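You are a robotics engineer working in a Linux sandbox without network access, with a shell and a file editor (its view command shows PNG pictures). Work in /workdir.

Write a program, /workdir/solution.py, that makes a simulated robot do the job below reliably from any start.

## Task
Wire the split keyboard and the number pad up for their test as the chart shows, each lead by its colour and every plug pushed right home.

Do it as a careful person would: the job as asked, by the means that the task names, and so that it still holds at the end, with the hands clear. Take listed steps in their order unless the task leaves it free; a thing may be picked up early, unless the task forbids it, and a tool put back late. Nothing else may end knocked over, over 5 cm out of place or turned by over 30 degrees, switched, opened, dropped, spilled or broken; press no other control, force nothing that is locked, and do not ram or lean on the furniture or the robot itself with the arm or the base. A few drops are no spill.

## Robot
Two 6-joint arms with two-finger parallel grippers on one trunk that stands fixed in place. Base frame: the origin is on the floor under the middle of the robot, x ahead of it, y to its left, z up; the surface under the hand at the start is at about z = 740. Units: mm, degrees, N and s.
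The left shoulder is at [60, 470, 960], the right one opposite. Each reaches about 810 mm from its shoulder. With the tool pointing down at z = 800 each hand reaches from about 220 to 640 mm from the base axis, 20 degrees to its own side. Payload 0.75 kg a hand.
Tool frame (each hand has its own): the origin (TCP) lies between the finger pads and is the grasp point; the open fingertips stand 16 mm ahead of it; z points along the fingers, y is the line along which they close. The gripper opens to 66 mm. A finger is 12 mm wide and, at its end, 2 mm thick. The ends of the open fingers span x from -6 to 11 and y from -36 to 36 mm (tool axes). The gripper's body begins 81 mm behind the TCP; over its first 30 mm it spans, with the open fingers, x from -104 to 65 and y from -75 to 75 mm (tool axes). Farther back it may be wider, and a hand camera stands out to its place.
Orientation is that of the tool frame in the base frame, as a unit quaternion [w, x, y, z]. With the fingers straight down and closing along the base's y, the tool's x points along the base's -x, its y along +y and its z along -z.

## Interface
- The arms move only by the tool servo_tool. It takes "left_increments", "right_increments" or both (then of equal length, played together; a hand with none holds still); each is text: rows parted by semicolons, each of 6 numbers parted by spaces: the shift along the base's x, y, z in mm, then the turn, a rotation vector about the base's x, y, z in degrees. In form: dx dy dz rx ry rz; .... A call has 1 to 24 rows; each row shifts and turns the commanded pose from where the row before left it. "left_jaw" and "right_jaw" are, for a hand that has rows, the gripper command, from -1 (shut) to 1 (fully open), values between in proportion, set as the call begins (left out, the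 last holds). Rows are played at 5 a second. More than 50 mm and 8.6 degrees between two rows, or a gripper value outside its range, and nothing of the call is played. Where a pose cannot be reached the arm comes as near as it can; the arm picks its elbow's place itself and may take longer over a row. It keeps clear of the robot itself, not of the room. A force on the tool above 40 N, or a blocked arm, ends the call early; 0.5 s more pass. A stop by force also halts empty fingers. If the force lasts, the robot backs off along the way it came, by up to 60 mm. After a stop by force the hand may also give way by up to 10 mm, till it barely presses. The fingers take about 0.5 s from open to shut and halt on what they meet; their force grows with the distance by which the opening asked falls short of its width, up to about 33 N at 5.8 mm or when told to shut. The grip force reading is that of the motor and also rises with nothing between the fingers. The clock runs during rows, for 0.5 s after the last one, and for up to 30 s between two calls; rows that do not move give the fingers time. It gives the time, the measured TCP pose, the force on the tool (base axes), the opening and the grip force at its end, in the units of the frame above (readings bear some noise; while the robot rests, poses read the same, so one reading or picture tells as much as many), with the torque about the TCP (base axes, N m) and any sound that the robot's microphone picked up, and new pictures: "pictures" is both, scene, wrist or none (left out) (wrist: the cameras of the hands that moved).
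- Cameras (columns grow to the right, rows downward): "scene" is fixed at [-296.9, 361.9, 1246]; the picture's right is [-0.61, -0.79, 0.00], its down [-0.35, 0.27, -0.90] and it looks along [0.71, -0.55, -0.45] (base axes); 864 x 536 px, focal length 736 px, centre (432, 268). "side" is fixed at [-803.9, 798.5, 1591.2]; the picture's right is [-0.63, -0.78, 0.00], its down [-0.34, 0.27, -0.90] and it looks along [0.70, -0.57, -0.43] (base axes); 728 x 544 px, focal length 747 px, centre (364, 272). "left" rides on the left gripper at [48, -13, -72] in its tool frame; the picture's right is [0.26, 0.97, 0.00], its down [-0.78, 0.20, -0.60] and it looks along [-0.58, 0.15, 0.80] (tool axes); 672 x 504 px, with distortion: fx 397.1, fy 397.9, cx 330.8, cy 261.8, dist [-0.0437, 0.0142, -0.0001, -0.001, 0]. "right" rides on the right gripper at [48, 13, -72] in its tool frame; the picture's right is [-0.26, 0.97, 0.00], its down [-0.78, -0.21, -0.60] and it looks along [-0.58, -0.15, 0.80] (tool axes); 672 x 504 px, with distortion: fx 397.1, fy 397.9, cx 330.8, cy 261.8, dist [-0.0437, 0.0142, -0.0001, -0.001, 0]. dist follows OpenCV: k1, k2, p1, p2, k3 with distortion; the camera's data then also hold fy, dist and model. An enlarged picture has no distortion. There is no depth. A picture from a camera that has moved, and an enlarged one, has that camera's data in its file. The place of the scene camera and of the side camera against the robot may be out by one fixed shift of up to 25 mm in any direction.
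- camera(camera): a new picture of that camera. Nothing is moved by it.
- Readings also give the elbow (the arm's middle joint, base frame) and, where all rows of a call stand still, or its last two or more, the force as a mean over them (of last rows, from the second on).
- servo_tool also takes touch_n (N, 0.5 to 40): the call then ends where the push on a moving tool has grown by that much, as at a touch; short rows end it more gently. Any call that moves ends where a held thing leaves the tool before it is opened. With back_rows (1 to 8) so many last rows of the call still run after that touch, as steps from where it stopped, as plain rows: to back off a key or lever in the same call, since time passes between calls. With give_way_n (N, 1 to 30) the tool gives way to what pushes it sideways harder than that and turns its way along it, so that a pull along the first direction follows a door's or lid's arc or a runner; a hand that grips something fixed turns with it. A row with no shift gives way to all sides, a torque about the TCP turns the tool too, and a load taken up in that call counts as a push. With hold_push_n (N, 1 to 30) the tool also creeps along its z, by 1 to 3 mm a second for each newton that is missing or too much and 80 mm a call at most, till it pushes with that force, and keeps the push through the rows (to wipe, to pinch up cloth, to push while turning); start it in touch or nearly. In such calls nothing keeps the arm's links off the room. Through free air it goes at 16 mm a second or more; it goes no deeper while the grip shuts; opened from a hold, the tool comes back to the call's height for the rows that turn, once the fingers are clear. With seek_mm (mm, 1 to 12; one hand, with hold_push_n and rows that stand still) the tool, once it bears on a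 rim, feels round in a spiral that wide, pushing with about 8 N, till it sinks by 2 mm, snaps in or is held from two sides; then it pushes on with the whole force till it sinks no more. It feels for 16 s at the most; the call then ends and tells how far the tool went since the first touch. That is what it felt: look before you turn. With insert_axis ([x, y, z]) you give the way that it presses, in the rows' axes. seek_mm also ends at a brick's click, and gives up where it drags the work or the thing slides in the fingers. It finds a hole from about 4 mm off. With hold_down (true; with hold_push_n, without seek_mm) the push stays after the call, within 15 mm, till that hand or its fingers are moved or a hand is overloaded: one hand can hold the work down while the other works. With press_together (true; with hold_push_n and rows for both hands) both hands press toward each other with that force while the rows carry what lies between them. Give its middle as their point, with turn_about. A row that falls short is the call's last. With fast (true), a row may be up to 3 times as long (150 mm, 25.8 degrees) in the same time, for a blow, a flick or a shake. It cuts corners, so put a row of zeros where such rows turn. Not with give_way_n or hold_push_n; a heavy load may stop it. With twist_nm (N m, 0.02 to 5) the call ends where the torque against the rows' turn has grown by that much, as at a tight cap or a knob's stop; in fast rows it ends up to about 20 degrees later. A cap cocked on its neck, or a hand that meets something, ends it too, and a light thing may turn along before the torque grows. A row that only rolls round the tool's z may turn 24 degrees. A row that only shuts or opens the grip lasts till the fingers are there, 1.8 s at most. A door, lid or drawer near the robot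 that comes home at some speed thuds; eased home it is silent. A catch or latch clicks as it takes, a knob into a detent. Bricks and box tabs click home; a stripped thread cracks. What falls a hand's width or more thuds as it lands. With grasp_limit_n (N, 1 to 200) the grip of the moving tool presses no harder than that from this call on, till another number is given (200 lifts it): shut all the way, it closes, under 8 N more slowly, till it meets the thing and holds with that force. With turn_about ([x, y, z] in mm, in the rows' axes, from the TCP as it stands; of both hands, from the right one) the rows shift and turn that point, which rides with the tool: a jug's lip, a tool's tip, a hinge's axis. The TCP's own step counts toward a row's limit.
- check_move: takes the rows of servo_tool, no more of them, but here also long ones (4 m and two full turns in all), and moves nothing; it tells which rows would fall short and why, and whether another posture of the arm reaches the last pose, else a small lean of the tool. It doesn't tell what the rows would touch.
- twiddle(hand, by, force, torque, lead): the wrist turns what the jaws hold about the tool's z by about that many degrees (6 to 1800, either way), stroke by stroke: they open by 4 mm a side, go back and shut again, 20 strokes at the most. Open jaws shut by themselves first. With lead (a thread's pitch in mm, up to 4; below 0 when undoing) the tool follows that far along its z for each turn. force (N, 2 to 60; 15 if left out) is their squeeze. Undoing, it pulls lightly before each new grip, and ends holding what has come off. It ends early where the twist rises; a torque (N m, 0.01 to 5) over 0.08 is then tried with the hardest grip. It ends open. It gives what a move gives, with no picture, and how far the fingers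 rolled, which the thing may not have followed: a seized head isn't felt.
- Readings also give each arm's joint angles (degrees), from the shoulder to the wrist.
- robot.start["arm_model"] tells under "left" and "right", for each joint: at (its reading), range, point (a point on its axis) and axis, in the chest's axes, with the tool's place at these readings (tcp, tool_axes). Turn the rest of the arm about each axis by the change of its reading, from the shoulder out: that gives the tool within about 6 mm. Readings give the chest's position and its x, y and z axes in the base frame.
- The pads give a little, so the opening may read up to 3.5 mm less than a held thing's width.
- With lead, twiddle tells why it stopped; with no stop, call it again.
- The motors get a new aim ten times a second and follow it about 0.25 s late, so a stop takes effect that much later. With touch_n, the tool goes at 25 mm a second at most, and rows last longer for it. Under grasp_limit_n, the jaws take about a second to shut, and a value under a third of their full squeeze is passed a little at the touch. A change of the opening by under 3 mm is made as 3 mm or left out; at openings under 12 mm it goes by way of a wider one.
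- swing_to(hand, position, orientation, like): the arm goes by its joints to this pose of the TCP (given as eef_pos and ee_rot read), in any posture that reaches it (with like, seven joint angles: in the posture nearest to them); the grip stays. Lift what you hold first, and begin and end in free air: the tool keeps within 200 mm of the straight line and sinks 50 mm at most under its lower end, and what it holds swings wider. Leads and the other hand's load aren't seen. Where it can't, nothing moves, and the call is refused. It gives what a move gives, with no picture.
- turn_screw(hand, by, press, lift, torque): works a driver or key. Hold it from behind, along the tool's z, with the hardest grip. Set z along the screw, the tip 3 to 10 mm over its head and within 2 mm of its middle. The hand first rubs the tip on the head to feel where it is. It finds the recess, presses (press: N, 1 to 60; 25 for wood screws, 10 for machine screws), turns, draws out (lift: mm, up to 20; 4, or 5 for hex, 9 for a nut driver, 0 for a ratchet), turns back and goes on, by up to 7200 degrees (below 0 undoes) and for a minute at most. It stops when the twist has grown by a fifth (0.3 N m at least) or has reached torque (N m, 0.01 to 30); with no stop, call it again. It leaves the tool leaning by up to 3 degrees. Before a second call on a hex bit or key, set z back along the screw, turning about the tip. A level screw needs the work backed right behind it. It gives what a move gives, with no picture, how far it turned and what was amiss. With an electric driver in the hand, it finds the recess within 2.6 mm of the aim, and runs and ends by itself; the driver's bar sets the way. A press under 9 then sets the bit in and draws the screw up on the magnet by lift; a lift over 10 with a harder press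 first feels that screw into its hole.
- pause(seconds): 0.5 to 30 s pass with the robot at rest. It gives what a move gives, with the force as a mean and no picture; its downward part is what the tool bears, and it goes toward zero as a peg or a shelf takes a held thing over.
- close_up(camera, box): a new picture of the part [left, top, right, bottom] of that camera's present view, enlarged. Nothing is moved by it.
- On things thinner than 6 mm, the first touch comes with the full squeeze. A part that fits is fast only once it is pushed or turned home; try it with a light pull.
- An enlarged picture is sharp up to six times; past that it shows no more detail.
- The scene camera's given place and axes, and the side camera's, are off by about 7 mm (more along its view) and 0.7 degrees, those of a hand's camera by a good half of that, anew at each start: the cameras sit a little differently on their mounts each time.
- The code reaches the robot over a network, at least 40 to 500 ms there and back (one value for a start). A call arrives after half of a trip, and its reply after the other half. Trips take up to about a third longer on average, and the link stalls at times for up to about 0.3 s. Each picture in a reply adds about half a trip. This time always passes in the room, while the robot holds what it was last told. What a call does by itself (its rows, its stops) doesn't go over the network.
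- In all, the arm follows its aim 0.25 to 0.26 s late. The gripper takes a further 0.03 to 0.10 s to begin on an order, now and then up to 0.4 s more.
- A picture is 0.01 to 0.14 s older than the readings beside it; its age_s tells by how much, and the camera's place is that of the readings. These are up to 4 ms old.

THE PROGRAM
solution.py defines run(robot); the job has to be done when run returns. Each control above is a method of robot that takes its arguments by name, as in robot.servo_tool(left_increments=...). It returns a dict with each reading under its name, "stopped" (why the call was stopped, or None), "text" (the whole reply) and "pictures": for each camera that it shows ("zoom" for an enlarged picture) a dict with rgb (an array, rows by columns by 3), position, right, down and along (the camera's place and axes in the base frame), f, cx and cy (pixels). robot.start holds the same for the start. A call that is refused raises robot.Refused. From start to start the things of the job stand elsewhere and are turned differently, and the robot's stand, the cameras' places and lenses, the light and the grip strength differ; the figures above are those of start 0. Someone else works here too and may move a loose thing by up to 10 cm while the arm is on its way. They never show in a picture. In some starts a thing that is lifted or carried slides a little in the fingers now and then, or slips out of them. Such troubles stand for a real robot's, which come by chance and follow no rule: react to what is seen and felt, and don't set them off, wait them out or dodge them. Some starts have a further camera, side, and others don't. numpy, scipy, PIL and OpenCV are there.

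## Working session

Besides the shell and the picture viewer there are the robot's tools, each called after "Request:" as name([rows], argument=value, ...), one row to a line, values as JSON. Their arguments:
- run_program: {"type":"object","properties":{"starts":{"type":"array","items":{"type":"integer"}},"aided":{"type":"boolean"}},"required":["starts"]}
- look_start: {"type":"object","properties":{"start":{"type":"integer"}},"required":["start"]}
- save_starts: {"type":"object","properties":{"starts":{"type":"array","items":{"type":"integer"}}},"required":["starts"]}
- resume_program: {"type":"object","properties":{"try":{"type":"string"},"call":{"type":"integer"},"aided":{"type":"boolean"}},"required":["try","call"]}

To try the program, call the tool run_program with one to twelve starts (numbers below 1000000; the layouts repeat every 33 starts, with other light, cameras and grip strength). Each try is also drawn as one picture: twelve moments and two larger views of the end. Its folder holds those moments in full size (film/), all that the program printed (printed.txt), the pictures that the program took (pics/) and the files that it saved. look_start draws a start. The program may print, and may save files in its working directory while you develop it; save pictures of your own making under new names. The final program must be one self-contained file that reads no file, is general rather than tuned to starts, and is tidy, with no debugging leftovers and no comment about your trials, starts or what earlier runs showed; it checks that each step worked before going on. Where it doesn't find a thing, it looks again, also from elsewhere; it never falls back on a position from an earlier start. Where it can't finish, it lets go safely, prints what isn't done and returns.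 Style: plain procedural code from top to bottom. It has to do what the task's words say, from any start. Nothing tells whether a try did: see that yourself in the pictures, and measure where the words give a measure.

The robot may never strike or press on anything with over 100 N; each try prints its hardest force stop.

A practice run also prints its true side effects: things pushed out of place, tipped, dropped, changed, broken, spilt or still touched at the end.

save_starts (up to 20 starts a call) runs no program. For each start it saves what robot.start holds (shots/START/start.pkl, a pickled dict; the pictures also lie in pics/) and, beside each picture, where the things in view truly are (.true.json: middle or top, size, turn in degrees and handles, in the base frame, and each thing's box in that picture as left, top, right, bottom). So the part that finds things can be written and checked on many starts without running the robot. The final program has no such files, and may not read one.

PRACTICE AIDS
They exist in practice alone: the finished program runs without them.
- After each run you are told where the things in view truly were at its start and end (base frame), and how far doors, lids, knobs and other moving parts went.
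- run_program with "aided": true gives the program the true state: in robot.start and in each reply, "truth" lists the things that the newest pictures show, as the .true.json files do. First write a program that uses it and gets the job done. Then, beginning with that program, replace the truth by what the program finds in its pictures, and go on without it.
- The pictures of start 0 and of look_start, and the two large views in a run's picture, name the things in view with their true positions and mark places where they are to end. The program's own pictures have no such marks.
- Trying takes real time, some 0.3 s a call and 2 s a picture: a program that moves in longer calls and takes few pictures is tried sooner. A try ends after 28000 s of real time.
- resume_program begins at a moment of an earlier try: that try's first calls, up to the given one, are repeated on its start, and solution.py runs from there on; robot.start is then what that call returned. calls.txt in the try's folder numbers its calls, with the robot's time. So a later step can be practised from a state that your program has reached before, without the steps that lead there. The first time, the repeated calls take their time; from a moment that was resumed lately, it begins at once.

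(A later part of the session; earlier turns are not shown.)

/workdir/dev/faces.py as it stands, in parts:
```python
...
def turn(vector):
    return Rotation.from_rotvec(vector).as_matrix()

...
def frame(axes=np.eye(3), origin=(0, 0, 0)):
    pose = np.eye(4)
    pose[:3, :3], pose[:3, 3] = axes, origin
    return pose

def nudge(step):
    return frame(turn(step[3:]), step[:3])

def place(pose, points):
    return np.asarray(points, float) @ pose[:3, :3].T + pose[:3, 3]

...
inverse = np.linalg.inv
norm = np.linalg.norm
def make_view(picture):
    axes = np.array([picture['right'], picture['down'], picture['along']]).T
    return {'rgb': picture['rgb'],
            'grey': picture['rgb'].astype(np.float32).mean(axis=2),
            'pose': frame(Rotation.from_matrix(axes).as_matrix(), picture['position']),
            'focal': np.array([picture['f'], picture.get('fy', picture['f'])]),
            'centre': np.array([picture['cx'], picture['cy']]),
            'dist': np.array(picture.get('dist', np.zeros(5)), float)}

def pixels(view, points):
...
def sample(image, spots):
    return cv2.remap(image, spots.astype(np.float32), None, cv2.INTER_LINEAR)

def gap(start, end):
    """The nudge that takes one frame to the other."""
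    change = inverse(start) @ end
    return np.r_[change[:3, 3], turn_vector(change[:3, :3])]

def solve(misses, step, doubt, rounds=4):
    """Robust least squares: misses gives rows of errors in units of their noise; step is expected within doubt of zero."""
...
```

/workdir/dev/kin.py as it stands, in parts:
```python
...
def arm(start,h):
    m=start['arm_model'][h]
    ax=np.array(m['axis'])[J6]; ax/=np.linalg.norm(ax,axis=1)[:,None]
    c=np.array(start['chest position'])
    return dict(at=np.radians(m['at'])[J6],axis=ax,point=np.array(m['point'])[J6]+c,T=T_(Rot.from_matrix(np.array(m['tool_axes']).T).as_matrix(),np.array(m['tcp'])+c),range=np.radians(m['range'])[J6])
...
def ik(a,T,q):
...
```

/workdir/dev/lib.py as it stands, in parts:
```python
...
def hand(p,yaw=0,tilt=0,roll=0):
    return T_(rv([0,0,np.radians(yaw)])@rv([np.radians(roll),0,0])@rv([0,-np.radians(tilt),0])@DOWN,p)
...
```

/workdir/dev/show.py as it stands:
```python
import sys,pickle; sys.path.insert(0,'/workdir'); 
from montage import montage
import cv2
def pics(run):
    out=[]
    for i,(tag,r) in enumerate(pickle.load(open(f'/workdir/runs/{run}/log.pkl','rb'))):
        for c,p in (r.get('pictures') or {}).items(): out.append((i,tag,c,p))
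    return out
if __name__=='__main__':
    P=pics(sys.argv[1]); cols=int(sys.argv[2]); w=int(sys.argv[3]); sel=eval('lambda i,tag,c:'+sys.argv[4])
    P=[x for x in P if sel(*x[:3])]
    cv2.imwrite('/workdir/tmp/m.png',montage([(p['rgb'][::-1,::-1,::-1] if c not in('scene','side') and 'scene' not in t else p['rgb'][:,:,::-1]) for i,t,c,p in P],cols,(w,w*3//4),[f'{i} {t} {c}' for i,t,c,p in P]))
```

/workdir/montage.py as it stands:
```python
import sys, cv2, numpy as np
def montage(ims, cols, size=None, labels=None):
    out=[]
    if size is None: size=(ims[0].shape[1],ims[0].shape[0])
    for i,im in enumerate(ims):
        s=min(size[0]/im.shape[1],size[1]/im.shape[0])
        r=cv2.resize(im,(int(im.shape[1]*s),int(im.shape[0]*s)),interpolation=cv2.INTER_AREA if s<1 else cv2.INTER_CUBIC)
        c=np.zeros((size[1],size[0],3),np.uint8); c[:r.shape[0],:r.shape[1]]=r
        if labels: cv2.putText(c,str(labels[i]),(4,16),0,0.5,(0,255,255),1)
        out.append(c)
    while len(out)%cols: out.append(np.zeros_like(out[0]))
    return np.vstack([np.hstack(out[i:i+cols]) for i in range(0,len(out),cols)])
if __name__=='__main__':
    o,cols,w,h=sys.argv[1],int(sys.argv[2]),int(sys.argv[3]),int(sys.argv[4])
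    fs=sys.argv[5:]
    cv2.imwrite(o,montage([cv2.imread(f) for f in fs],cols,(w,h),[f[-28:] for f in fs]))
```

```bash
cd /workdir; cat > dev/t5.py <<'E'
import sys,json,glob; sys.path.insert(0,'/workdir/dev')
from lib import *
def things(s):
    out={}
    for f in glob.glob(f'/workdir/shots/{s}/pics/*.true.json'):
        for t in json.load(open(f))['things']: out[(t['name'],)+tuple(t['centre'])]=t
    return list(out.values())
def ok(a,T,q0):
    q,e=ik(a,T,q0); 
    return e<0.1 and abs(q[4])>np.radians(12) and q[1]<np.radians(68)
if __name__=='__main__':
  for s in range(33):
    S=pickle.load(open(f'/workdir/shots/{s}/start.pkl','rb')); th=things(s)
    kb=[t for t in th if t['name']=='left keyboard half']
    if not kb: print(s,'none'); continue
    x,y=kb[0]['centre'][:2]; x-=52
    line=f'{s} face {x:.0f} y {y:.0f} '
    for n,dy in (('rL',108),('lL',35),('lU',-35),('pU',-141),('PAD',-240),('OUT',-585)):
        line+=' | '+n
        for h in ('left','right'):
            a=arm(S,h); good=[t for t in range(0,41,5) if ok(a,hand([x-10,y+dy,788],0,t),a['at'])]
            if good: line+=f' {h[0]}{good[0]}-{good[-1]}'
    print(line)
E
python3 dev/t5.py
```

```text
0 face 470 y 25  | rL l0-40 | lL l0-40 | lU l15-40 r5-40 | pU r0-40 | PAD r0-40 | OUT r0-40
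1 face 470 y 75  | rL l0-40 | lL l0-40 | lU l0-40 r30-40 | pU r0-40 | PAD r0-40 | OUT r0-40
2 face 463 y 75  | rL l0-40 | lL l0-40 | lU l0-40 r25-40 | pU r0-40 | PAD r0-40 | OUT r0-40
3 face 470 y 75  | rL l0-40 | lL l0-40 | lU l0-40 r30-40 | pU r0-40 | PAD r0-40 | OUT r0-40
4 face 517 y 19  | rL l0-40 | lL l5-40 | lU l35-40 r20-40 | pU r0-40 | PAD r0-40 | OUT r0-40
5 none
6 face 503 y 73  | rL l0-40 | lL l0-40 | lU l10-40 | pU r0-40 | PAD r0-40 | OUT r0-40
7 face 464 y 82  | rL l0-40 | lL l0-40 | lU l0-40 r30-40 | pU r0-40 | PAD r0-40 | OUT r0-40
8 face 454 y 69  | rL l0-40 | lL l0-40 | lU l0-40 r20-40 | pU r0-40 | PAD r0-40 | OUT r0-40
9 face 559 y 75  | rL l0-40 | lL l5-40 | lU l25-40 | pU r15-40 | PAD r0-40 | OUT r0-25
10 face 494 y 75  | rL l0-40 | lL l0-40 | lU l5-40 r40-40 | pU r0-40 | PAD r0-40 | OUT r0-40
11 face 520 y 25  | rL l0-40 | lL l5-40 | lU l30-40 r25-40 | pU r0-40 | PAD r0-40 | OUT r0-40
12 face 448 y 77  | rL l0-40 | lL l0-40 | lU l0-40 r25-40 | pU l40-40 r0-40 | PAD r0-40 | OUT r0-40
13 face 469 y 72  | rL l0-40 | lL l0-40 | lU l0-40 r30-40 | pU r0-40 | PAD r0-40 | OUT r0-40
14 face 459 y 73  | rL l0-40 | lL l0-40 | lU l0-40 r25-40 | pU r0-40 | PAD r0-40 | OUT r0-40
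15 face 465 y 81  | rL l0-40 | lL l0-40 | lU l0-40 r30-40 | pU r0-40 | PAD r0-40 | OUT r0-40
16 face 446 y 76  | rL l0-40 | lL l0-40 | lU l0-40 r20-40 | pU l40-40 r0-40 | PAD r0-40 | OUT r0-40
17 face 462 y 72  | rL l0-40 | lL l0-40 | lU l0-40 r25-40 | pU r0-40 | PAD r0-40 | OUT r0-40
18 face 518 y 70  | rL l0-40 | lL l0-40 | lU l15-40 | pU r5-40 | PAD r0-40 | OUT r0-40
19 face 470 y 75  | rL l0-40 | lL l0-40 | lU l0-40 r30-40 | pU r0-40 | PAD r0-40 | OUT r0-40
20 face 470 y 75  | rL l0-40 | lL l0-40 | lU l0-40 r30-40 | pU r0-40 | PAD r0-40 | OUT r0-40
21 face 462 y 74  | rL l0-40 | lL l0-40 | lU l0-40 r25-40 | pU r0-40 | PAD r0-40 | OUT r0-40
22 face 467 y 82  | rL l0-40 | lL l0-40 | lU l0-40 r35-40 | pU r0-40 | PAD r0-40 | OUT r0-40
23 face 463 y 73  | rL l0-40 | lL l0-40 | lU l0-40 r25-40 | pU r0-40 | PAD r0-40 | OUT r0-40
24 face 470 y 25  | rL l0-40 | lL l0-40 | lU l15-40 r5-40 | pU r0-40 | PAD r0-40 | OUT r0-40
25 none
26 face 470 y 75  | rL l0-40 | lL l0-40 | lU l0-40 r30-40 | pU r0-40 | PAD r0-40 | OUT r0-40
27 face 470 y 75  | rL l0-40 | lL l0-40 | lU l0-40 r30-40 | pU r0-40 | PAD r0-40 | OUT r0-40
28 face 443 y 74  | rL l0-40 | lL l0-40 | lU l0-40 r20-40 | pU l40-40 r0-40 | PAD r0-40 | OUT r0-40
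29 none
30 face 401 y 74  | rL l0-40 | lL l0-40 | lU l0-40 r5-40 | pU l25-40 r0-40 | PAD r0-40 | OUT r0-40
31 face 493 y 25  | rL l0-40 | lL l0-40 | lU l20-40 r15-40 | pU r0-40 | PAD r0-40 | OUT r0-40
32 face 447 y 76  | rL l0-40 | lL l0-40 | lU l0-40 r20-40 | pU l40-40 r0-40 | PAD r0-40 | OUT r0-40
```

```bash
cd /workdir; python3 dev/show.py 006_start19 4 400 "tag=='over'"; cp tmp/m.png tmp/a.png;  python3 dev/show.py 006_start26 4 400 "tag=='over'"; python3 -c "
import cv2,numpy as np
cv2.imwrite('tmp/m.png',np.vstack([cv2.imread('tmp/a.png'),cv2.imread('tmp/m.png')]))"
```

```text
(no output)
```

View /workdir/tmp/m.png

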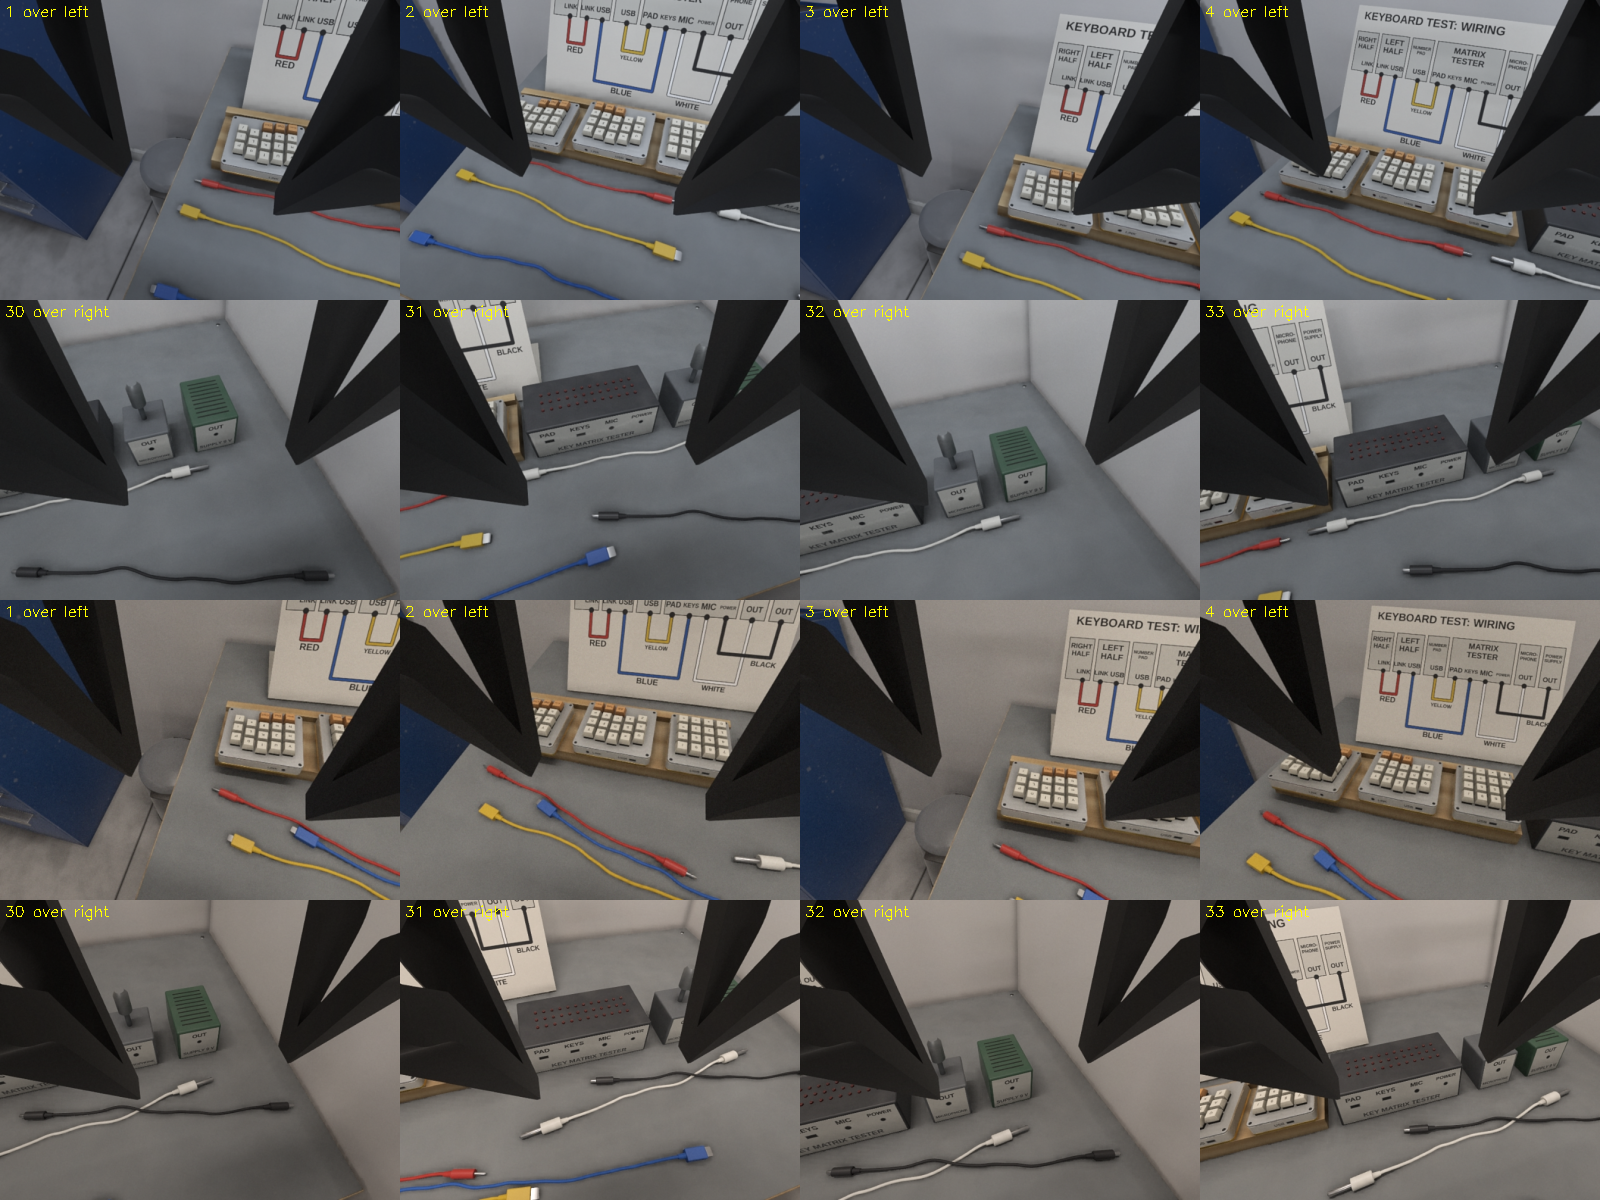

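```bash
cd /workdir; cat > dev/plugs.py <<'E'
from faces import *

TABLE = 740.0
# A plug's frame: origin in the shoulder (where the pin leaves the body), x toward the tip, z up.
PLUGS = {  # body: length, width, height; pin: length, width, height
    'small jack': ((28, 11, 11), (14, 3.5, 3.5)),
    'large jack': ((30, 15, 15), (28, 6.35, 6.35)),
    'power': ((28, 12, 12), (10, 5.5, 5.5)),
    'narrow usb': ((27, 15, 9), (7, 8.4, 2.6)),
    'wide usb': ((27, 16, 10), (10, 12, 4.5)),
}
EXTRA = dict(boot=10., b0=3.2, b1=2.5, bevel=0.8, taper=1.5, shrink=0.6)

def plug_parts(kind, dims=None, extra=None):
    """Corner points of the convex parts of a plug: body, boot and pin."""
    (length, width, height), (reach, broad, thick) = dims or PLUGS[kind]
    e = extra or EXTRA
    angles = np.radians(np.arange(0, 360, 15) + 7.5)
    round_ = np.stack([np.cos(angles), np.sin(angles)], 1)

    def ring(x, width, height, radius):
        across = np.sign(round_) * [width / 2 - radius, height / 2 - radius] + radius * round_
        return np.c_[np.full(len(angles), x), across]

    flat = 'usb' in kind
    bevel = e['bevel']
    body = [ring(x, width - 2 * less, height - 2 * less, (bevel if flat else width / 2) - less)
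            for x, less in ((0, bevel), (-0.3 * bevel, 0.3 * bevel), (-bevel, 0), (bevel - length, 0), (0.3 * bevel - length, 0.3 * bevel), (-length, bevel))]
    boot = [ring(x, 2 * r, 2 * r, r) for x, r in ((-length, e['b0']), (-length - e['boot'], e['b1']))]
    pin = [ring(x, broad - 2 * less, thick - 2 * less, 0.1 if flat else broad / 2 - less)
           for x, less in ((0, 0), (reach - e['taper'], 0), (reach, e['shrink']))]
    return [np.vstack(part) for part in (body, boot, pin)]

def tint(rgb, colour):
    """How much of a lead's colour each pixel has, growing in proportion with the light."""
    mix = {'red': (1, -1, 0), 'yellow': (0, 1, -1), 'blue': (-1, 0, 1),
           'white': (1 / 3, 1 / 3, 1 / 3), 'black': (-1 / 3, -1 / 3, -1 / 3)}[colour]
    return rgb.astype(np.float32) @ np.float32(mix)

def outline(view, pose, parts, spacing):
    """Points on the visible outline of a plug, their outward directions in the picture and their parts."""
    shown = [pixels(view, place(pose, part)) for part in parts]
    hulls = [cv2.convexHull(s.astype(np.float32), returnPoints=False)[:, 0] for s in shown]
    rims = [s[h].astype(np.float32) for s, h in zip(shown, hulls)]
    eye = place(inverse(pose), view['pose'][:3, 3])
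    behind = eye[0] < parts[0][:, 0].min()
    ahead = eye[0] > 0
    rows = []
    for index, (part, hull, rim) in enumerate(zip(parts, hulls, rims)):
        ring = np.vstack([rim, rim[:1]])
        run = np.r_[0, np.cumsum(norm(np.diff(ring, axis=0), axis=1))]
        for at in np.arange(spacing / 2, run[-1], spacing):
            k = np.searchsorted(run, at) - 1
            share = (at - run[k]) / (run[k + 1] - run[k])
            along = (ring[k + 1] - ring[k]) / (run[k + 1] - run[k])
            out = np.array([along[1], -along[0]])
            spot = ring[k] + share * (ring[k + 1] - ring[k])
            probe = tuple(map(float, spot + 2 * out))
            covers = [0] if index else [1] + ([2] if ahead else [])
            if any(cv2.pointPolygonTest(rims[other], probe, False) >= 0 for other in covers):
                continue
            point = part[hull[k]] * (1 - share) + part[hull[(k + 1) % len(hull)]] * share
            if index == 1 and point[0] < part[:, 0].min() + 0.5:
                continue
            rows.append(np.r_[point, out, index])
    rows = np.array(rows)
    return rows[:, :3], rows[:, 3:5], rows[:, 5]

def find_edges(view, colour, spots, outs, is_pin, reach):
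    """For each outline point, how far out the nearest clear edge lies (pixels), and how clear it is (0 to 1)."""
    steps = np.arange(-int(reach) - 2, int(reach) + 3)
    sides = np.stack([-outs[:, 1], outs[:, 0]], 1)
    grid = spots[:, None] + steps[None, :, None] * outs[:, None]
    rgb = np.mean([cv2.remap(view['soft'], (grid + k * sides[:, None]).astype(np.float32), None, cv2.INTER_LINEAR,
                             borderMode=cv2.BORDER_REPLICATE) for k in (-3, -1.5, 0, 1.5, 3)], 0)
    level = rgb.mean(2)
    own = tint(rgb, colour)
    light = level.mean(1, keepdims=True) + 15
    fall = (own[:, :-2] - own[:, 2:]) / light
    fall[is_pin] = (abs(level[:, :-2] - level[:, 2:]) / light)[is_pin]
    crest = (fall[:, 1:-1] >= fall[:, :-2]) & (fall[:, 1:-1] > fall[:, 2:])
    clear = np.clip(fall[:, 1:-1], 0, None) * crest
    best = np.argmax(np.sqrt(clear) * np.exp(-0.5 * (steps[2:-2] / reach) ** 2), 1)
    rows = np.arange(len(spots))
    before, at, after = (fall[rows, best + k] for k in range(3))
    offset = steps[2:-2][best] + np.clip(0.5 * (before - after) / (before - 2 * at + after - 1e-9), -1, 1)
    clear = clear[rows, best]
    inside = ((spots > 3) & (spots < np.array(view['grey'].shape[::-1]) - 4)).all(1)
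    return offset, inside * clear ** 2 / (clear ** 2 + 0.06 ** 2)

def fit_plug(view, kind, colour, guess, doubt, reaches, start=None, parts=None, debug=None):
    """The pose of a plug from its outline, and the share of that outline that the picture bears out."""
    parts = parts or plug_parts(kind)
    middle = frame(origin=(-PLUGS[kind][0][0] / 2, 0, 0))
    pose = guess if start is None else start
    for reach in reaches:
        scale = view['focal'][0] / norm(pose[:3, 3] - view['pose'][:3, 3])
        points, outs, part = outline(view, pose, parts, 1.2 * scale)
        spots = pixels(view, place(pose, points))
        offset, clear = find_edges(view, colour, spots, outs, part == 2, max(2, reach * scale))
        target = spots + outs * offset[:, None]
        weight = clear / (scale * max(0.1, reach / 4)) * np.where(part == 0, 1, 0.6)

        def posed(step):
            return guess @ middle @ nudge(step) @ inverse(middle)

        def misses(step):
            return ((pixels(view, place(posed(step), points)) - target) * outs).sum(1, keepdims=True) * weight[:, None]

        step = solve(misses, gap(guess @ middle, pose @ middle), doubt, 2)
        pose = posed(step)
    off = ((pixels(view, place(pose, points)) - target) * outs).sum(1) / scale
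    borne = clear * np.exp(-0.5 * (off / 0.25) ** 2)
    if debug is not None: debug.update(points=points, outs=outs, part=part, target=target, off=off, clear=clear, borne=borne, weight=weight)
    return pose, borne.mean()

def table_map(view, low, high, level):
    """The picture as it falls on a level plane, a millimetre to the pixel: rows along x, columns along y."""
    x, y = np.meshgrid(np.arange(low[0], high[0]), np.arange(low[1], high[1]), indexing='ij')
    return sample(view['rgb'], pixels(view, np.stack([x, y, 0 * x + level], -1)))

def colour_share(rgb, colour):
    """From 0 to 1: whether a pixel of a table map has a lead's colour."""
    rgb = cv2.GaussianBlur(rgb, (0, 0), 0.7)
    light = rgb.mean(2)
    if colour in ('white', 'black'):
        table = cv2.medianBlur(light.astype(np.uint8), 51) + 3.0
        plain = np.clip((0.45 - np.ptp(rgb, axis=2) / (light + 10)) / 0.1, 0, 1)
        ratio = (light + 3) / table
        return plain * np.clip((ratio - 1.1) / 0.25 if colour == 'white' else (0.8 - ratio) / 0.2, 0, 1) * (light > 0)
    least = {'red': 0.6, 'yellow': 0.6, 'blue': 0.3}[colour]
    return np.clip((tint(rgb, colour) / (light + 8) - least) / 0.2, 0, 1)

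def spot_plugs(view, kind, colour, low, high):
    """Where plugs of a colour seem to lie in a part of the table: (score, pose), the best first."""
    length, width, height = PLUGS[kind][0]
    share = colour_share(table_map(view, low, high, TABLE + height / 2), colour).astype(np.float32)
    x, y = np.mgrid[-50:51, -50:51]
    yaws = np.radians(np.arange(0, 360, 10))
    scores = []
    for yaw in yaws:
        along, across = x * np.cos(yaw) + y * np.sin(yaw), abs(y * np.cos(yaw) - x * np.sin(yaw))
        body = (abs(along) < length / 2 - 1) & (across < width / 2 - 1)
        around = (abs(along) < length / 2 + 9) & (across > 4.5) & (across < width / 2 + 7) & ((abs(along) > length / 2 + 2) | (across > width / 2 + 2))
        tail = (along < -length / 2 - 2) & (along > -length / 2 - 16) & (across < 2)
        pin = (along > length / 2 + 2) & (along < length / 2 + 16) & (across < 2)
        kernel = body / body.sum() - 1.5 * around / around.sum() + 0.25 * tail / tail.sum() - 0.15 * pin / pin.sum()
        scores.append(cv2.filter2D(share, -1, kernel, borderType=cv2.BORDER_CONSTANT))
    best, which = np.max(scores, 0), np.argmax(scores, 0)
    found = []
    for row, col in np.argwhere((best > 0.55) & (best == cv2.dilate(best, np.ones((25, 25))))):
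        pose = frame(turn([0, 0, yaws[which[row, col]]]), (low[0] + row, low[1] + col, TABLE + height / 2))
        found.append((best[row, col], pose @ frame(origin=(length / 2, 0, 0))))
    return sorted(found, key=lambda f: -f[0])
E
sed -i "s/            'grey': picture/            'soft': cv2.GaussianBlur(picture['rgb'].astype(np.float32), (0, 0), 1.0),\n            'grey': picture/" dev/faces.py
cat > dev/t6.py <<'E'
import sys; sys.path.insert(0,'/workdir/dev')
from plugs import *
from show import pics, montage
from t5 import things
import time
KIND={'red':'small jack','white':'large jack','black':'power','blue':'wide usb','yellow':'narrow usb'}
for run in ('006_start1','006_start19','006_start26'):
    th=[t for t in things(int(run.split('start')[1])) if 'plug' in t['name']]
    for i,tag,c,p in pics(run):
        if tag!='over': continue
        v=make_view(p); y=int(v['pose'][1,3]); line=f'{run} {i}'; t0=time.time()
        for col,k in KIND.items():
            for s,P in spot_plugs(v,k,col,(180,y-330),(475,y+330)):
                d=[(norm(np.array(t['centre'][:2])-place(P,(-12,0,0))[:2]),t) for t in th if t['name'].startswith(col)]
                dd,t=min(d,key=lambda x:x[0]) if d else (999,None)
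                yaw=np.degrees(np.arctan2(P[1,0],P[0,0]))
                line+=f' | {col} {s:.2f} '+(f'd{dd:.0f} a{(yaw-t["yaw"]-90+180)%360-180:.0f}' if dd<40 else f'FALSE {P[0,3]:.0f},{P[1,3]:.0f}')
        print(line,'%.1fs'%(time.time()-t0))
E
python3 dev/t6.py
```

```text
006_start1 1 | red 0.82 d18 a3 | red 0.82 d18 a3 | red 0.82 d19 a3 | white 0.94 FALSE 465,290 | white 0.93 FALSE 466,156 | white 0.91 FALSE 460,213 | white 0.90 FALSE 460,254 | white 0.79 FALSE 251,505 | white 0.75 FALSE 431,-13 | white 0.74 FALSE 345,3 | white 0.71 FALSE 200,454 | white 0.67 FALSE 397,416 | white 0.56 FALSE 413,151 | white 0.56 FALSE 314,574 | black 1.12 FALSE 432,172 | black 1.05 FALSE 434,283 | black 0.96 FALSE 390,400 | black 0.90 FALSE 432,200 | black 0.86 FALSE 392,143 | black 0.85 FALSE 381,371 | black 0.70 FALSE 478,473 | blue 0.71 FALSE 428,558 | blue 0.60 FALSE 300,424 | blue 0.59 FALSE 331,565 1.6s
006_start1 2 | red 1.21 d13 a2 | red 0.61 FALSE 449,175 | white 1.00 FALSE 445,178 | white 0.95 d4 a-5 | white 0.79 FALSE 442,-219 | white 0.74 FALSE 407,341 | white 0.73 FALSE 345,-211 | white 0.70 FALSE 204,235 | white 0.68 FALSE 432,-58 | black 0.83 FALSE 390,-72 | black 0.75 FALSE 390,182 | black 0.69 FALSE 478,254 | blue 1.25 d13 a2 | blue 0.82 FALSE 428,344 | blue 0.82 FALSE 428,345 | blue 0.66 FALSE 308,347 | blue 0.56 FALSE 287,-48 | blue 0.55 FALSE 283,30 1.5s
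006_start1 3 | red 1.25 d13 a2 | red 0.83 d20 a3 | red 0.83 d20 a3 | red 0.60 FALSE 439,79 | red 0.57 FALSE 446,161 | red 0.57 FALSE 440,147 | white 1.02 FALSE 468,159 | white 0.92 FALSE 440,-11 | white 0.92 FALSE 463,259 | white 0.92 FALSE 463,217 | white 0.88 FALSE 467,294 | white 0.83 FALSE 273,436 | white 0.82 FALSE 392,3 | white 0.73 FALSE 305,419 | black 1.01 FALSE 433,285 | black 1.01 FALSE 432,174 | black 0.85 FALSE 368,370 | black 0.80 FALSE 432,247 | blue 0.69 FALSE 476,557 | blue 0.58 FALSE 288,418 1.5s
006_start1 4 | red 1.21 d16 a2 | red 0.62 FALSE 448,177 | red 0.59 FALSE 437,78 | white 1.06 d8 a-175 | white 0.82 FALSE 402,-221 | white 0.79 FALSE 467,188 | white 0.70 FALSE 462,242 | white 0.68 FALSE 362,-61 | white 0.65 FALSE 275,253 | white 0.64 FALSE 390,-171 | white 0.63 FALSE 301,158 | white 0.63 FALSE 476,-241 | white 0.62 FALSE 289,204 | black 0.97 FALSE 431,170 | black 0.92 FALSE 433,281 | black 0.78 FALSE 431,220 | black 0.74 FALSE 432,221 | black 0.59 FALSE 476,-122 | black 0.59 FALSE 477,-122 | black 0.59 FALSE 478,-122 | black 0.59 FALSE 479,-122 | black 0.59 FALSE 480,-122 | black 0.59 FALSE 481,-122 | black 0.59 FALSE 482,-122 | black 0.58 FALSE 379,-64 | blue 0.92 FALSE 460,344 | blue 0.82 FALSE 366,345 1.5s
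006_start1 30 | white 1.19 d34 a5 | white 0.86 FALSE 477,-628 | white 0.79 FALSE 470,-178 | white 0.73 FALSE 346,-194 | white 0.71 FALSE 208,-673 | white 0.66 FALSE 228,-618 | black 0.89 FALSE 402,-621 | black 0.83 FALSE 407,-345 | black 0.58 FALSE 416,-445 1.5s
006_start1 31 | red 1.25 d32 a2 | red 1.25 d32 a2 | white 1.20 d29 a5 | white 1.12 d25 a5 | white 0.94 FALSE 239,-334 | white 0.92 FALSE 214,-430 | white 0.87 FALSE 459,-357 | white 0.86 FALSE 230,-366 | white 0.73 FALSE 346,43 | white 0.71 FALSE 393,40 | black 1.21 d9 a0 | black 0.89 FALSE 476,-354 | black 0.77 FALSE 396,-379 | black 0.76 FALSE 398,-122 | black 0.59 FALSE 361,-68 | blue 1.25 d13 a2 | blue 0.57 FALSE 261,-232 | blue 0.55 FALSE 264,-282 1.5s
006_start1 32 | white 1.21 d27 a5 | white 0.77 FALSE 291,-618 | white 0.74 FALSE 396,-200 | white 0.70 FALSE 278,-667 | white 0.63 FALSE 442,-178 | white 0.62 FALSE 477,-163 | black 0.67 FALSE 476,-308 | black 0.67 FALSE 477,-308 | black 0.67 FALSE 478,-308 | black 0.67 FALSE 479,-308 | black 0.67 FALSE 480,-308 | black 0.67 FALSE 481,-308 | black 0.63 FALSE 416,-452 | black 0.56 FALSE 404,-404 1.5s
006_start1 33 | red 1.25 d36 a2 | white 1.21 d20 a5 | white 1.07 d29 a-175 | white 0.88 FALSE 405,46 | white 0.71 FALSE 468,-107 | white 0.69 FALSE 455,22 | white 0.67 FALSE 270,-398 | white 0.64 FALSE 469,71 | white 0.59 FALSE 345,-174 | black 0.91 FALSE 476,-363 | black 0.85 FALSE 455,-444 | black 0.62 FALSE 481,-109 1.5s
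006_start19 1 | red 1.20 d27 a1 | white 0.84 FALSE 431,2 | white 0.78 FALSE 476,161 | white 0.78 FALSE 336,4 | white 0.76 FALSE 255,505 | white 0.71 FALSE 202,453 | white 0.67 FALSE 304,558 | white 0.64 FALSE 310,505 | white 0.59 FALSE 390,5 | white 0.59 FALSE 408,173 | black 1.10 FALSE 440,176 | black 1.06 FALSE 439,248 | black 0.87 FALSE 382,352 | black 0.74 FALSE 405,168 | black 0.74 FALSE 459,277 | black 0.68 FALSE 395,407 | black 0.62 FALSE 479,480 | black 0.58 FALSE 440,405 | blue 1.23 d16 a-3 | blue 0.71 FALSE 421,564 | blue 0.68 FALSE 296,415 | blue 0.57 FALSE 382,403 1.5s
006_start19 2 | red 1.16 d25 a0 | white 1.12 d32 a1 | white 0.87 FALSE 451,-234 | white 0.78 FALSE 446,189 | white 0.75 FALSE 315,-184 | white 0.74 FALSE 401,310 | white 0.73 FALSE 475,-56 | white 0.70 FALSE 202,235 | white 0.67 FALSE 311,341 | white 0.63 FALSE 453,144 | white 0.62 FALSE 438,-31 | white 0.57 FALSE 272,306 | black 1.09 FALSE 440,183 | black 1.03 FALSE 440,139 | black 0.79 FALSE 447,-8 | black 0.74 FALSE 409,183 | black 0.72 FALSE 414,-47 | black 0.66 FALSE 479,263 | black 0.57 FALSE 446,111 | blue 1.23 d14 a-3 | blue 0.72 FALSE 430,340 | blue 0.66 FALSE 426,316 | blue 0.62 FALSE 306,324 | blue 0.60 FALSE 275,6 | blue 0.58 FALSE 282,150 | blue 0.56 FALSE 271,186 | blue 0.56 FALSE 275,94 1.5s
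006_start19 3 | red 1.20 d25 a1 | red 0.62 d36 a10 | white 1.07 FALSE 403,-1 | white 0.80 FALSE 275,435 | white 0.79 FALSE 467,-26 | white 0.78 FALSE 385,72 | white 0.73 FALSE 441,-6 | white 0.71 FALSE 290,409 | white 0.61 FALSE 449,146 | white 0.59 FALSE 468,91 | black 1.03 FALSE 437,153 | black 0.99 FALSE 436,253 | black 0.86 FALSE 366,357 | black 0.66 FALSE 457,283 | blue 0.69 FALSE 476,559 | blue 0.68 FALSE 290,408 1.5s
006_start19 4 | red 1.23 d28 a1 | red 1.14 d25 a0 | white 1.10 d30 a-179 | white 0.75 FALSE 386,-194 | white 0.65 FALSE 474,-230 | white 0.65 FALSE 268,230 | white 0.59 d24 a161 | white 0.57 FALSE 449,178 | white 0.56 FALSE 388,-160 | white 0.56 FALSE 358,322 | black 1.04 FALSE 437,145 | black 1.01 FALSE 438,243 | black 0.94 FALSE 476,-148 | black 0.89 FALSE 439,-9 | black 0.85 FALSE 437,208 | black 0.84 FALSE 437,-91 | black 0.64 FALSE 410,-76 | black 0.60 FALSE 403,-122 | blue 0.73 FALSE 346,330 | blue 0.72 FALSE 475,340 1.5s
006_start19 30 | white 1.15 d10 a0 | white 1.06 FALSE 246,-682 | white 1.03 FALSE 231,-593 | white 0.99 FALSE 338,-197 | white 0.93 FALSE 247,-535 | white 0.87 FALSE 321,-257 | white 0.74 FALSE 287,-390 | white 0.61 FALSE 481,-173 | white 0.59 FALSE 442,-275 | white 0.58 FALSE 433,-362 | white 0.56 FALSE 440,-235 | black 1.19 d12 a-5 | black 1.15 d24 a-5 | black 0.89 FALSE 406,-638 | black 0.81 FALSE 409,-354 | black 0.79 d36 a-175 | black 0.73 FALSE 277,-467 | black 0.70 FALSE 332,-289 | black 0.70 FALSE 329,-301 | black 0.68 FALSE 312,-370 | black 0.68 FALSE 298,-420 | black 0.67 FALSE 300,-391 | black 0.66 FALSE 328,-347 | black 0.66 FALSE 323,-360 | black 0.65 FALSE 457,-634 | black 0.58 FALSE 439,-489 1.6s
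006_start19 31 | red 0.60 d37 a10 | white 1.16 d25 a1 | white 0.87 FALSE 468,71 | white 0.71 FALSE 313,16 | white 0.69 FALSE 200,-400 | white 0.59 FALSE 448,-182 | white 0.58 FALSE 449,-392 | white 0.57 FALSE 456,-268 | white 0.57 FALSE 451,-233 | white 0.56 FALSE 440,-351 | black 0.91 FALSE 401,-397 | black 0.90 d14 a-5 | black 0.81 FALSE 403,-114 | black 0.76 FALSE 340,-286 | black 0.76 FALSE 319,-370 | black 0.74 FALSE 281,-484 | black 0.71 FALSE 335,-348 | black 0.70 FALSE 299,-422 | black 0.70 FALSE 304,-423 | black 0.70 FALSE 336,-299 | black 0.64 FALSE 453,-393 | blue 1.22 d16 a-3 | blue 0.59 FALSE 304,-60 | blue 0.58 d29 a177 | blue 0.56 FALSE 305,-76 1.6s
006_start19 32 | white 1.17 d8 a0 | white 0.97 FALSE 317,-678 | white 0.77 FALSE 422,-176 | white 0.70 FALSE 272,-640 | white 0.56 FALSE 478,-162 | white 0.55 FALSE 438,-236 | black 0.67 FALSE 437,-487 1.5s
006_start19 33 | red 1.25 d14 a0 | red 0.60 FALSE 443,58 | white 1.21 d26 a0 | white 1.14 d20 a1 | white 0.99 FALSE 272,-391 | white 0.81 FALSE 326,-244 | white 0.76 FALSE 387,36 | white 0.68 FALSE 437,59 | white 0.61 FALSE 449,-178 | white 0.58 FALSE 452,-302 | white 0.57 FALSE 456,-201 | white 0.55 FALSE 439,-351 | black 0.91 d12 a-5 | black 0.86 FALSE 339,-286 | black 0.86 d32 a-5 | black 0.81 FALSE 298,-421 | black 0.79 FALSE 318,-368 | black 0.77 FALSE 334,-345 | black 0.76 FALSE 335,-300 | black 0.66 FALSE 450,-83 | black 0.59 FALSE 450,-167 | black 0.58 FALSE 444,-119 | black 0.57 FALSE 449,-414 | black 0.56 FALSE 442,-463 | black 0.55 FALSE 449,-496 1.5s
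006_start26 1 | red 1.24 d30 a5 | red 0.60 FALSE 352,5 | red 0.59 FALSE 364,75 | red 0.58 FALSE 378,102 | red 0.57 FALSE 389,163 | red 0.57 FALSE 384,118 | white 0.88 FALSE 407,5 | white 0.82 FALSE 470,-7 | white 0.78 FALSE 239,496 | white 0.72 FALSE 196,453 | white 0.69 FALSE 331,8 | white 0.66 FALSE 455,123 | white 0.63 FALSE 285,545 | white 0.63 FALSE 290,497 | black 1.12 FALSE 451,147 | black 1.08 FALSE 443,266 | black 0.92 FALSE 445,198 | black 0.91 FALSE 393,116 | black 0.73 FALSE 391,397 | black 0.68 FALSE 373,350 | black 0.61 FALSE 302,398 | blue 1.25 d26 a2 | blue 0.73 FALSE 432,558 | blue 0.62 FALSE 324,565 1.5s
006_start26 2 | red 1.23 d27 a4 | red 1.20 d38 a5 | white 1.17 d38 a4 | white 0.95 FALSE 446,162 | white 0.84 FALSE 347,-212 | white 0.80 FALSE 413,-213 | white 0.74 FALSE 297,324 | white 0.73 FALSE 409,310 | white 0.71 FALSE 204,236 | white 0.61 FALSE 450,-86 | white 0.61 FALSE 474,-229 | white 0.58 FALSE 395,193 | black 0.83 FALSE 399,-101 | black 0.77 FALSE 436,170 | black 0.76 FALSE 406,199 | blue 1.25 d29 a2 | blue 0.72 FALSE 438,338 | blue 0.69 FALSE 293,323 | blue 0.62 FALSE 432,316 1.6s
006_start26 3 | red 1.24 d33 a5 | red 0.59 FALSE 381,159 | red 0.59 FALSE 378,127 | white 0.80 FALSE 457,-17 | white 0.73 FALSE 295,399 | white 0.72 FALSE 322,303 | white 0.72 FALSE 387,14 | white 0.64 FALSE 355,179 | white 0.61 FALSE 270,443 | black 1.12 FALSE 443,151 | black 1.10 FALSE 436,263 | black 0.95 FALSE 437,199 | black 0.78 FALSE 359,350 | blue 0.69 FALSE 476,557 | blue 0.62 d21 a22 1.6s
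006_start26 4 | red 1.21 FALSE 388,251 | red 0.58 FALSE 335,25 | red 0.55 FALSE 345,84 | white 0.78 FALSE 467,165 | white 0.76 FALSE 389,-202 | white 0.66 FALSE 475,-240 | white 0.66 FALSE 270,227 | white 0.56 FALSE 353,314 | black 1.16 FALSE 427,149 | black 1.12 FALSE 425,256 | black 0.97 FALSE 425,189 | black 0.87 FALSE 475,-152 | black 0.60 FALSE 470,216 | blue 1.24 d32 a2 | blue 0.77 FALSE 462,342 | blue 0.74 FALSE 344,312 | yellow 0.62 d34 a2 1.5s
006_start26 30 | white 1.22 d17 a4 | white 0.87 FALSE 433,-320 | white 0.76 FALSE 210,-674 | white 0.76 FALSE 224,-624 | white 0.71 FALSE 346,-193 | black 1.22 d11 a3 | black 1.07 d18 a3 | black 0.90 FALSE 414,-630 | black 0.83 FALSE 442,-380 | black 0.77 FALSE 358,-514 | black 0.74 FALSE 379,-425 | black 0.73 FALSE 397,-378 | black 0.73 FALSE 410,-353 | black 0.72 FALSE 411,-288 | black 0.71 FALSE 404,-370 | black 0.71 FALSE 376,-461 | black 0.69 FALSE 361,-491 | black 0.60 FALSE 419,-493 1.5s
006_start26 31 | red 1.21 d7 a4 | red 0.63 FALSE 350,23 | white 1.21 d16 a4 | white 1.11 d7 a4 | white 0.88 FALSE 325,-3 | white 0.85 FALSE 335,41 | white 0.74 FALSE 206,-402 | white 0.63 FALSE 458,57 | white 0.56 FALSE 297,-112 | white 0.55 FALSE 480,-387 | black 0.93 d8 a3 | black 0.90 FALSE 391,-381 | black 0.88 d24 a-167 | black 0.85 FALSE 405,-346 | black 0.85 FALSE 416,-386 | black 0.74 FALSE 441,-133 | black 0.73 FALSE 358,-483 | black 0.72 FALSE 359,-520 | black 0.71 FALSE 405,-291 | black 0.59 FALSE 362,-107 | blue 1.23 d3 a-2 1.6s
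006_start26 32 | white 1.22 d14 a4 | white 0.86 FALSE 411,-178 | white 0.79 FALSE 276,-632 | white 0.59 FALSE 476,-163 | black 1.21 d6 a3 | black 1.05 d12 a3 | black 0.82 FALSE 363,-521 | black 0.81 FALSE 405,-373 | black 0.80 FALSE 378,-433 | black 0.80 FALSE 396,-384 | black 0.79 FALSE 410,-358 | black 0.75 FALSE 411,-290 | black 0.74 FALSE 361,-495 | black 0.64 FALSE 420,-497 1.6s
006_start26 33 | white 1.22 d7 a4 | white 1.08 d11 a-6 | white 0.85 FALSE 454,58 | white 0.73 FALSE 389,28 | white 0.64 FALSE 272,-395 | white 0.60 FALSE 339,-181 | black 0.93 FALSE 391,-386 | black 0.91 FALSE 405,-351 | black 0.91 d8 a3 | black 0.89 d30 a-167 | black 0.77 FALSE 357,-493 | black 0.74 FALSE 404,-296 1.6s
```

```bash
cd /workdir; python3 - <<'E'
s=open('dev/plugs.py').read()
s=s[:s.index("def colour_share")]+'''def colour_share(rgb, colour):
    """From 0 to 1: whether a pixel of a table map has a lead's colour."""
    rgb = rgb.astype(np.float32)
    light = rgb.mean(2)
    if colour in ('white', 'black'):
        plain = np.clip((0.45 - np.ptp(rgb, axis=2) / (light + 10)) / 0.1, 0, 1) * (light > 0)
        usual = np.percentile(light[plain > 0.5], 60) if plain.max() > 0.5 else 100
        table = cv2.medianBlur(np.clip(light, 0.7 * usual, min(255, 1.3 * usual)).astype(np.uint8), 51) + 1.0
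        share = plain * np.clip((light / table - 1.1) / 0.25 if colour == 'white' else (0.75 - light / table) / 0.2, 0, 1)
        return cv2.morphologyEx(share, cv2.MORPH_CLOSE, np.ones((3, 3)))
    least = {'red': 0.5, 'yellow': 0.55, 'blue': 0.3}[colour]
    return np.clip((tint(rgb, colour) / (light + 8) - least) / 0.2, 0, 1)

def spot_plugs(view, kind, colour, low, high):
    """Where plugs of a colour seem to lie in a part of the table: (score, pose), the best first."""
    length, width, height = PLUGS[kind][0]
    share = colour_share(table_map(view, low, high, TABLE + height / 2), colour).astype(np.float32)
    end, side = length / 2, width / 2
    zones = [(1, -end + 3, 0, 2 - side, side - 2), (1, 0, end - 3, 2 - side, side - 2), (1, -end - 14, -end - 4, -1, 1),
             (0, -end, end, side + 4, side + 7), (0, -end, end, -side - 7, -side - 4),
             (0, -end - 14, -end - 5, 5, 8), (0, -end - 14, -end - 5, -8, -5),
             (0, end + 5, end + 12, 5, 8), (0, end + 5, end + 12, -8, -5), (0, end + 36, end + 50, -3, 3)]
    seeds = np.argwhere(cv2.blur(share, (7, 7))[::2, ::2] > 0.7) * 2
    if not len(seeds):
        return []
    yaws = np.radians(np.arange(0, 360, 10))
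    scores = np.zeros((len(seeds), len(yaws)))
    grids = np.array([np.stack(np.meshgrid(np.linspace(*z[1:3], 5), np.linspace(*z[3:5], 3)), -1).reshape(-1, 2) for z in zones])
    wanted = np.array([z[0] for z in zones])
    for k, yaw in enumerate(yaws):
        spots = seeds[:, None] + grids.reshape(-1, 2) @ turn([0, 0, yaw])[:2, :2].T
        wrong = abs(sample(share, spots[..., ::-1]).reshape(len(seeds), len(zones), -1).mean(2) - wanted)
        scores[:, k] = 1 - (wrong * [0.7, 0.7, 0.5, 0.4, 0.4, 0.5, 0.5, 0.5, 0.5, 0.3]).sum(1)
    found = []
    for index in np.argsort(-scores.max(1)):
        if scores[index].max() > 0.5 and all(norm(seeds[index] - seeds[other]) > 16 for other in found):
            found.append(index)
    return [(scores[k].max(), frame(turn([0, 0, yaws[scores[k].argmax()]]), np.r_[seeds[k] + low, TABLE + height / 2]) @ frame(origin=(end, 0, 0)))
            for k in found]
'''
open('dev/plugs.py','w').write(s)
E
cat > dev/t6.py <<'E'
import sys; sys.path.insert(0,'/workdir/dev')
from plugs import *
from show import pics, montage
from t5 import things
import time,collections
KIND={'red':'small jack','white':'large jack','black':'power','blue':'wide usb','yellow':'narrow usb'}
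R=collections.defaultdict(list); t0=time.time(); n=0
for run in ('006_start1','006_start19','006_start26'):
    th=[t for t in things(int(run.split('start')[1])) if 'plug' in t['name']]
    for i,tag,c,p in pics(run):
        if tag!='over': continue
        v=make_view(p); y=int(v['pose'][1,3]); n+=1
        for col,k in KIND.items():
            for s,P in spot_plugs(v,k,col,(180,y-330),(475,y+330)):
                d=[(norm(np.array(t['centre'][:2])-place(P,(-12,0,0))[:2]),t) for t in th if t['name'].startswith(col)]
                dd,t=min(d,key=lambda x:x[0]) if d else (999,None)
                yaw=np.degrees(np.arctan2(P[1,0],P[0,0]))
                R[col,'F' if dd>48 else 'ok' if abs((yaw-t["yaw"]-90+180)%360-180)<25 else 'rev'].append(int(s*100))
for k in sorted(R): print(k,sorted(R[k]))
print((time.time()-t0)/n)
E
python3 dev/t6.py
```

```text
('black', 'F') [55, 61]
('black', 'ok') [58, 61, 62, 64, 70, 75, 79, 92, 93, 97, 99]
('blue', 'ok') [96, 99, 99, 100, 100, 100, 100, 100, 100]
('red', 'ok') [95, 95, 96, 97, 97, 99, 99, 99, 99, 99, 100, 100, 100, 100, 100, 100, 100]
('white', 'F') [54, 58, 61, 65]
('white', 'ok') [67, 68, 76, 79, 82, 84, 88, 89, 90, 91, 93, 94, 95, 95, 95, 96, 96, 96, 98, 100, 100]
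('white', 'rev') [85]
('yellow', 'ok') [54]
0.2880861461162567
```

```bash
cd /workdir; sed -i "s/'yellow': 0.55/'yellow': 0.35/" dev/plugs.py; python3 dev/t6.py | grep yellow; python3 - <<'E'
import sys; sys.path.insert(0,'/workdir/dev')
from plugs import *
from show import pics, montage
ims=[]
for run,ii in (('006_start1',31),('006_start19',31),('006_start26',31)):
    p=[x[3] for x in pics(run) if x[0]==ii][0]; v=make_view(p); y=int(v['pose'][1,3])
    m=table_map(v,(180,y-330),(475,y+200),746)
    ims.append(np.hstack([m[:,:,::-1]]+[cv2.cvtColor((colour_share(m,c)*255).astype(np.uint8),cv2.COLOR_GRAY2BGR) for c in('black','white')]))
cv2.imwrite('tmp/m.png',np.vstack(ims))
E
```

```text
('yellow', 'ok') [51, 71, 79, 86, 88, 92, 92, 92, 97, 98, 99, 99, 99, 100, 100]
```

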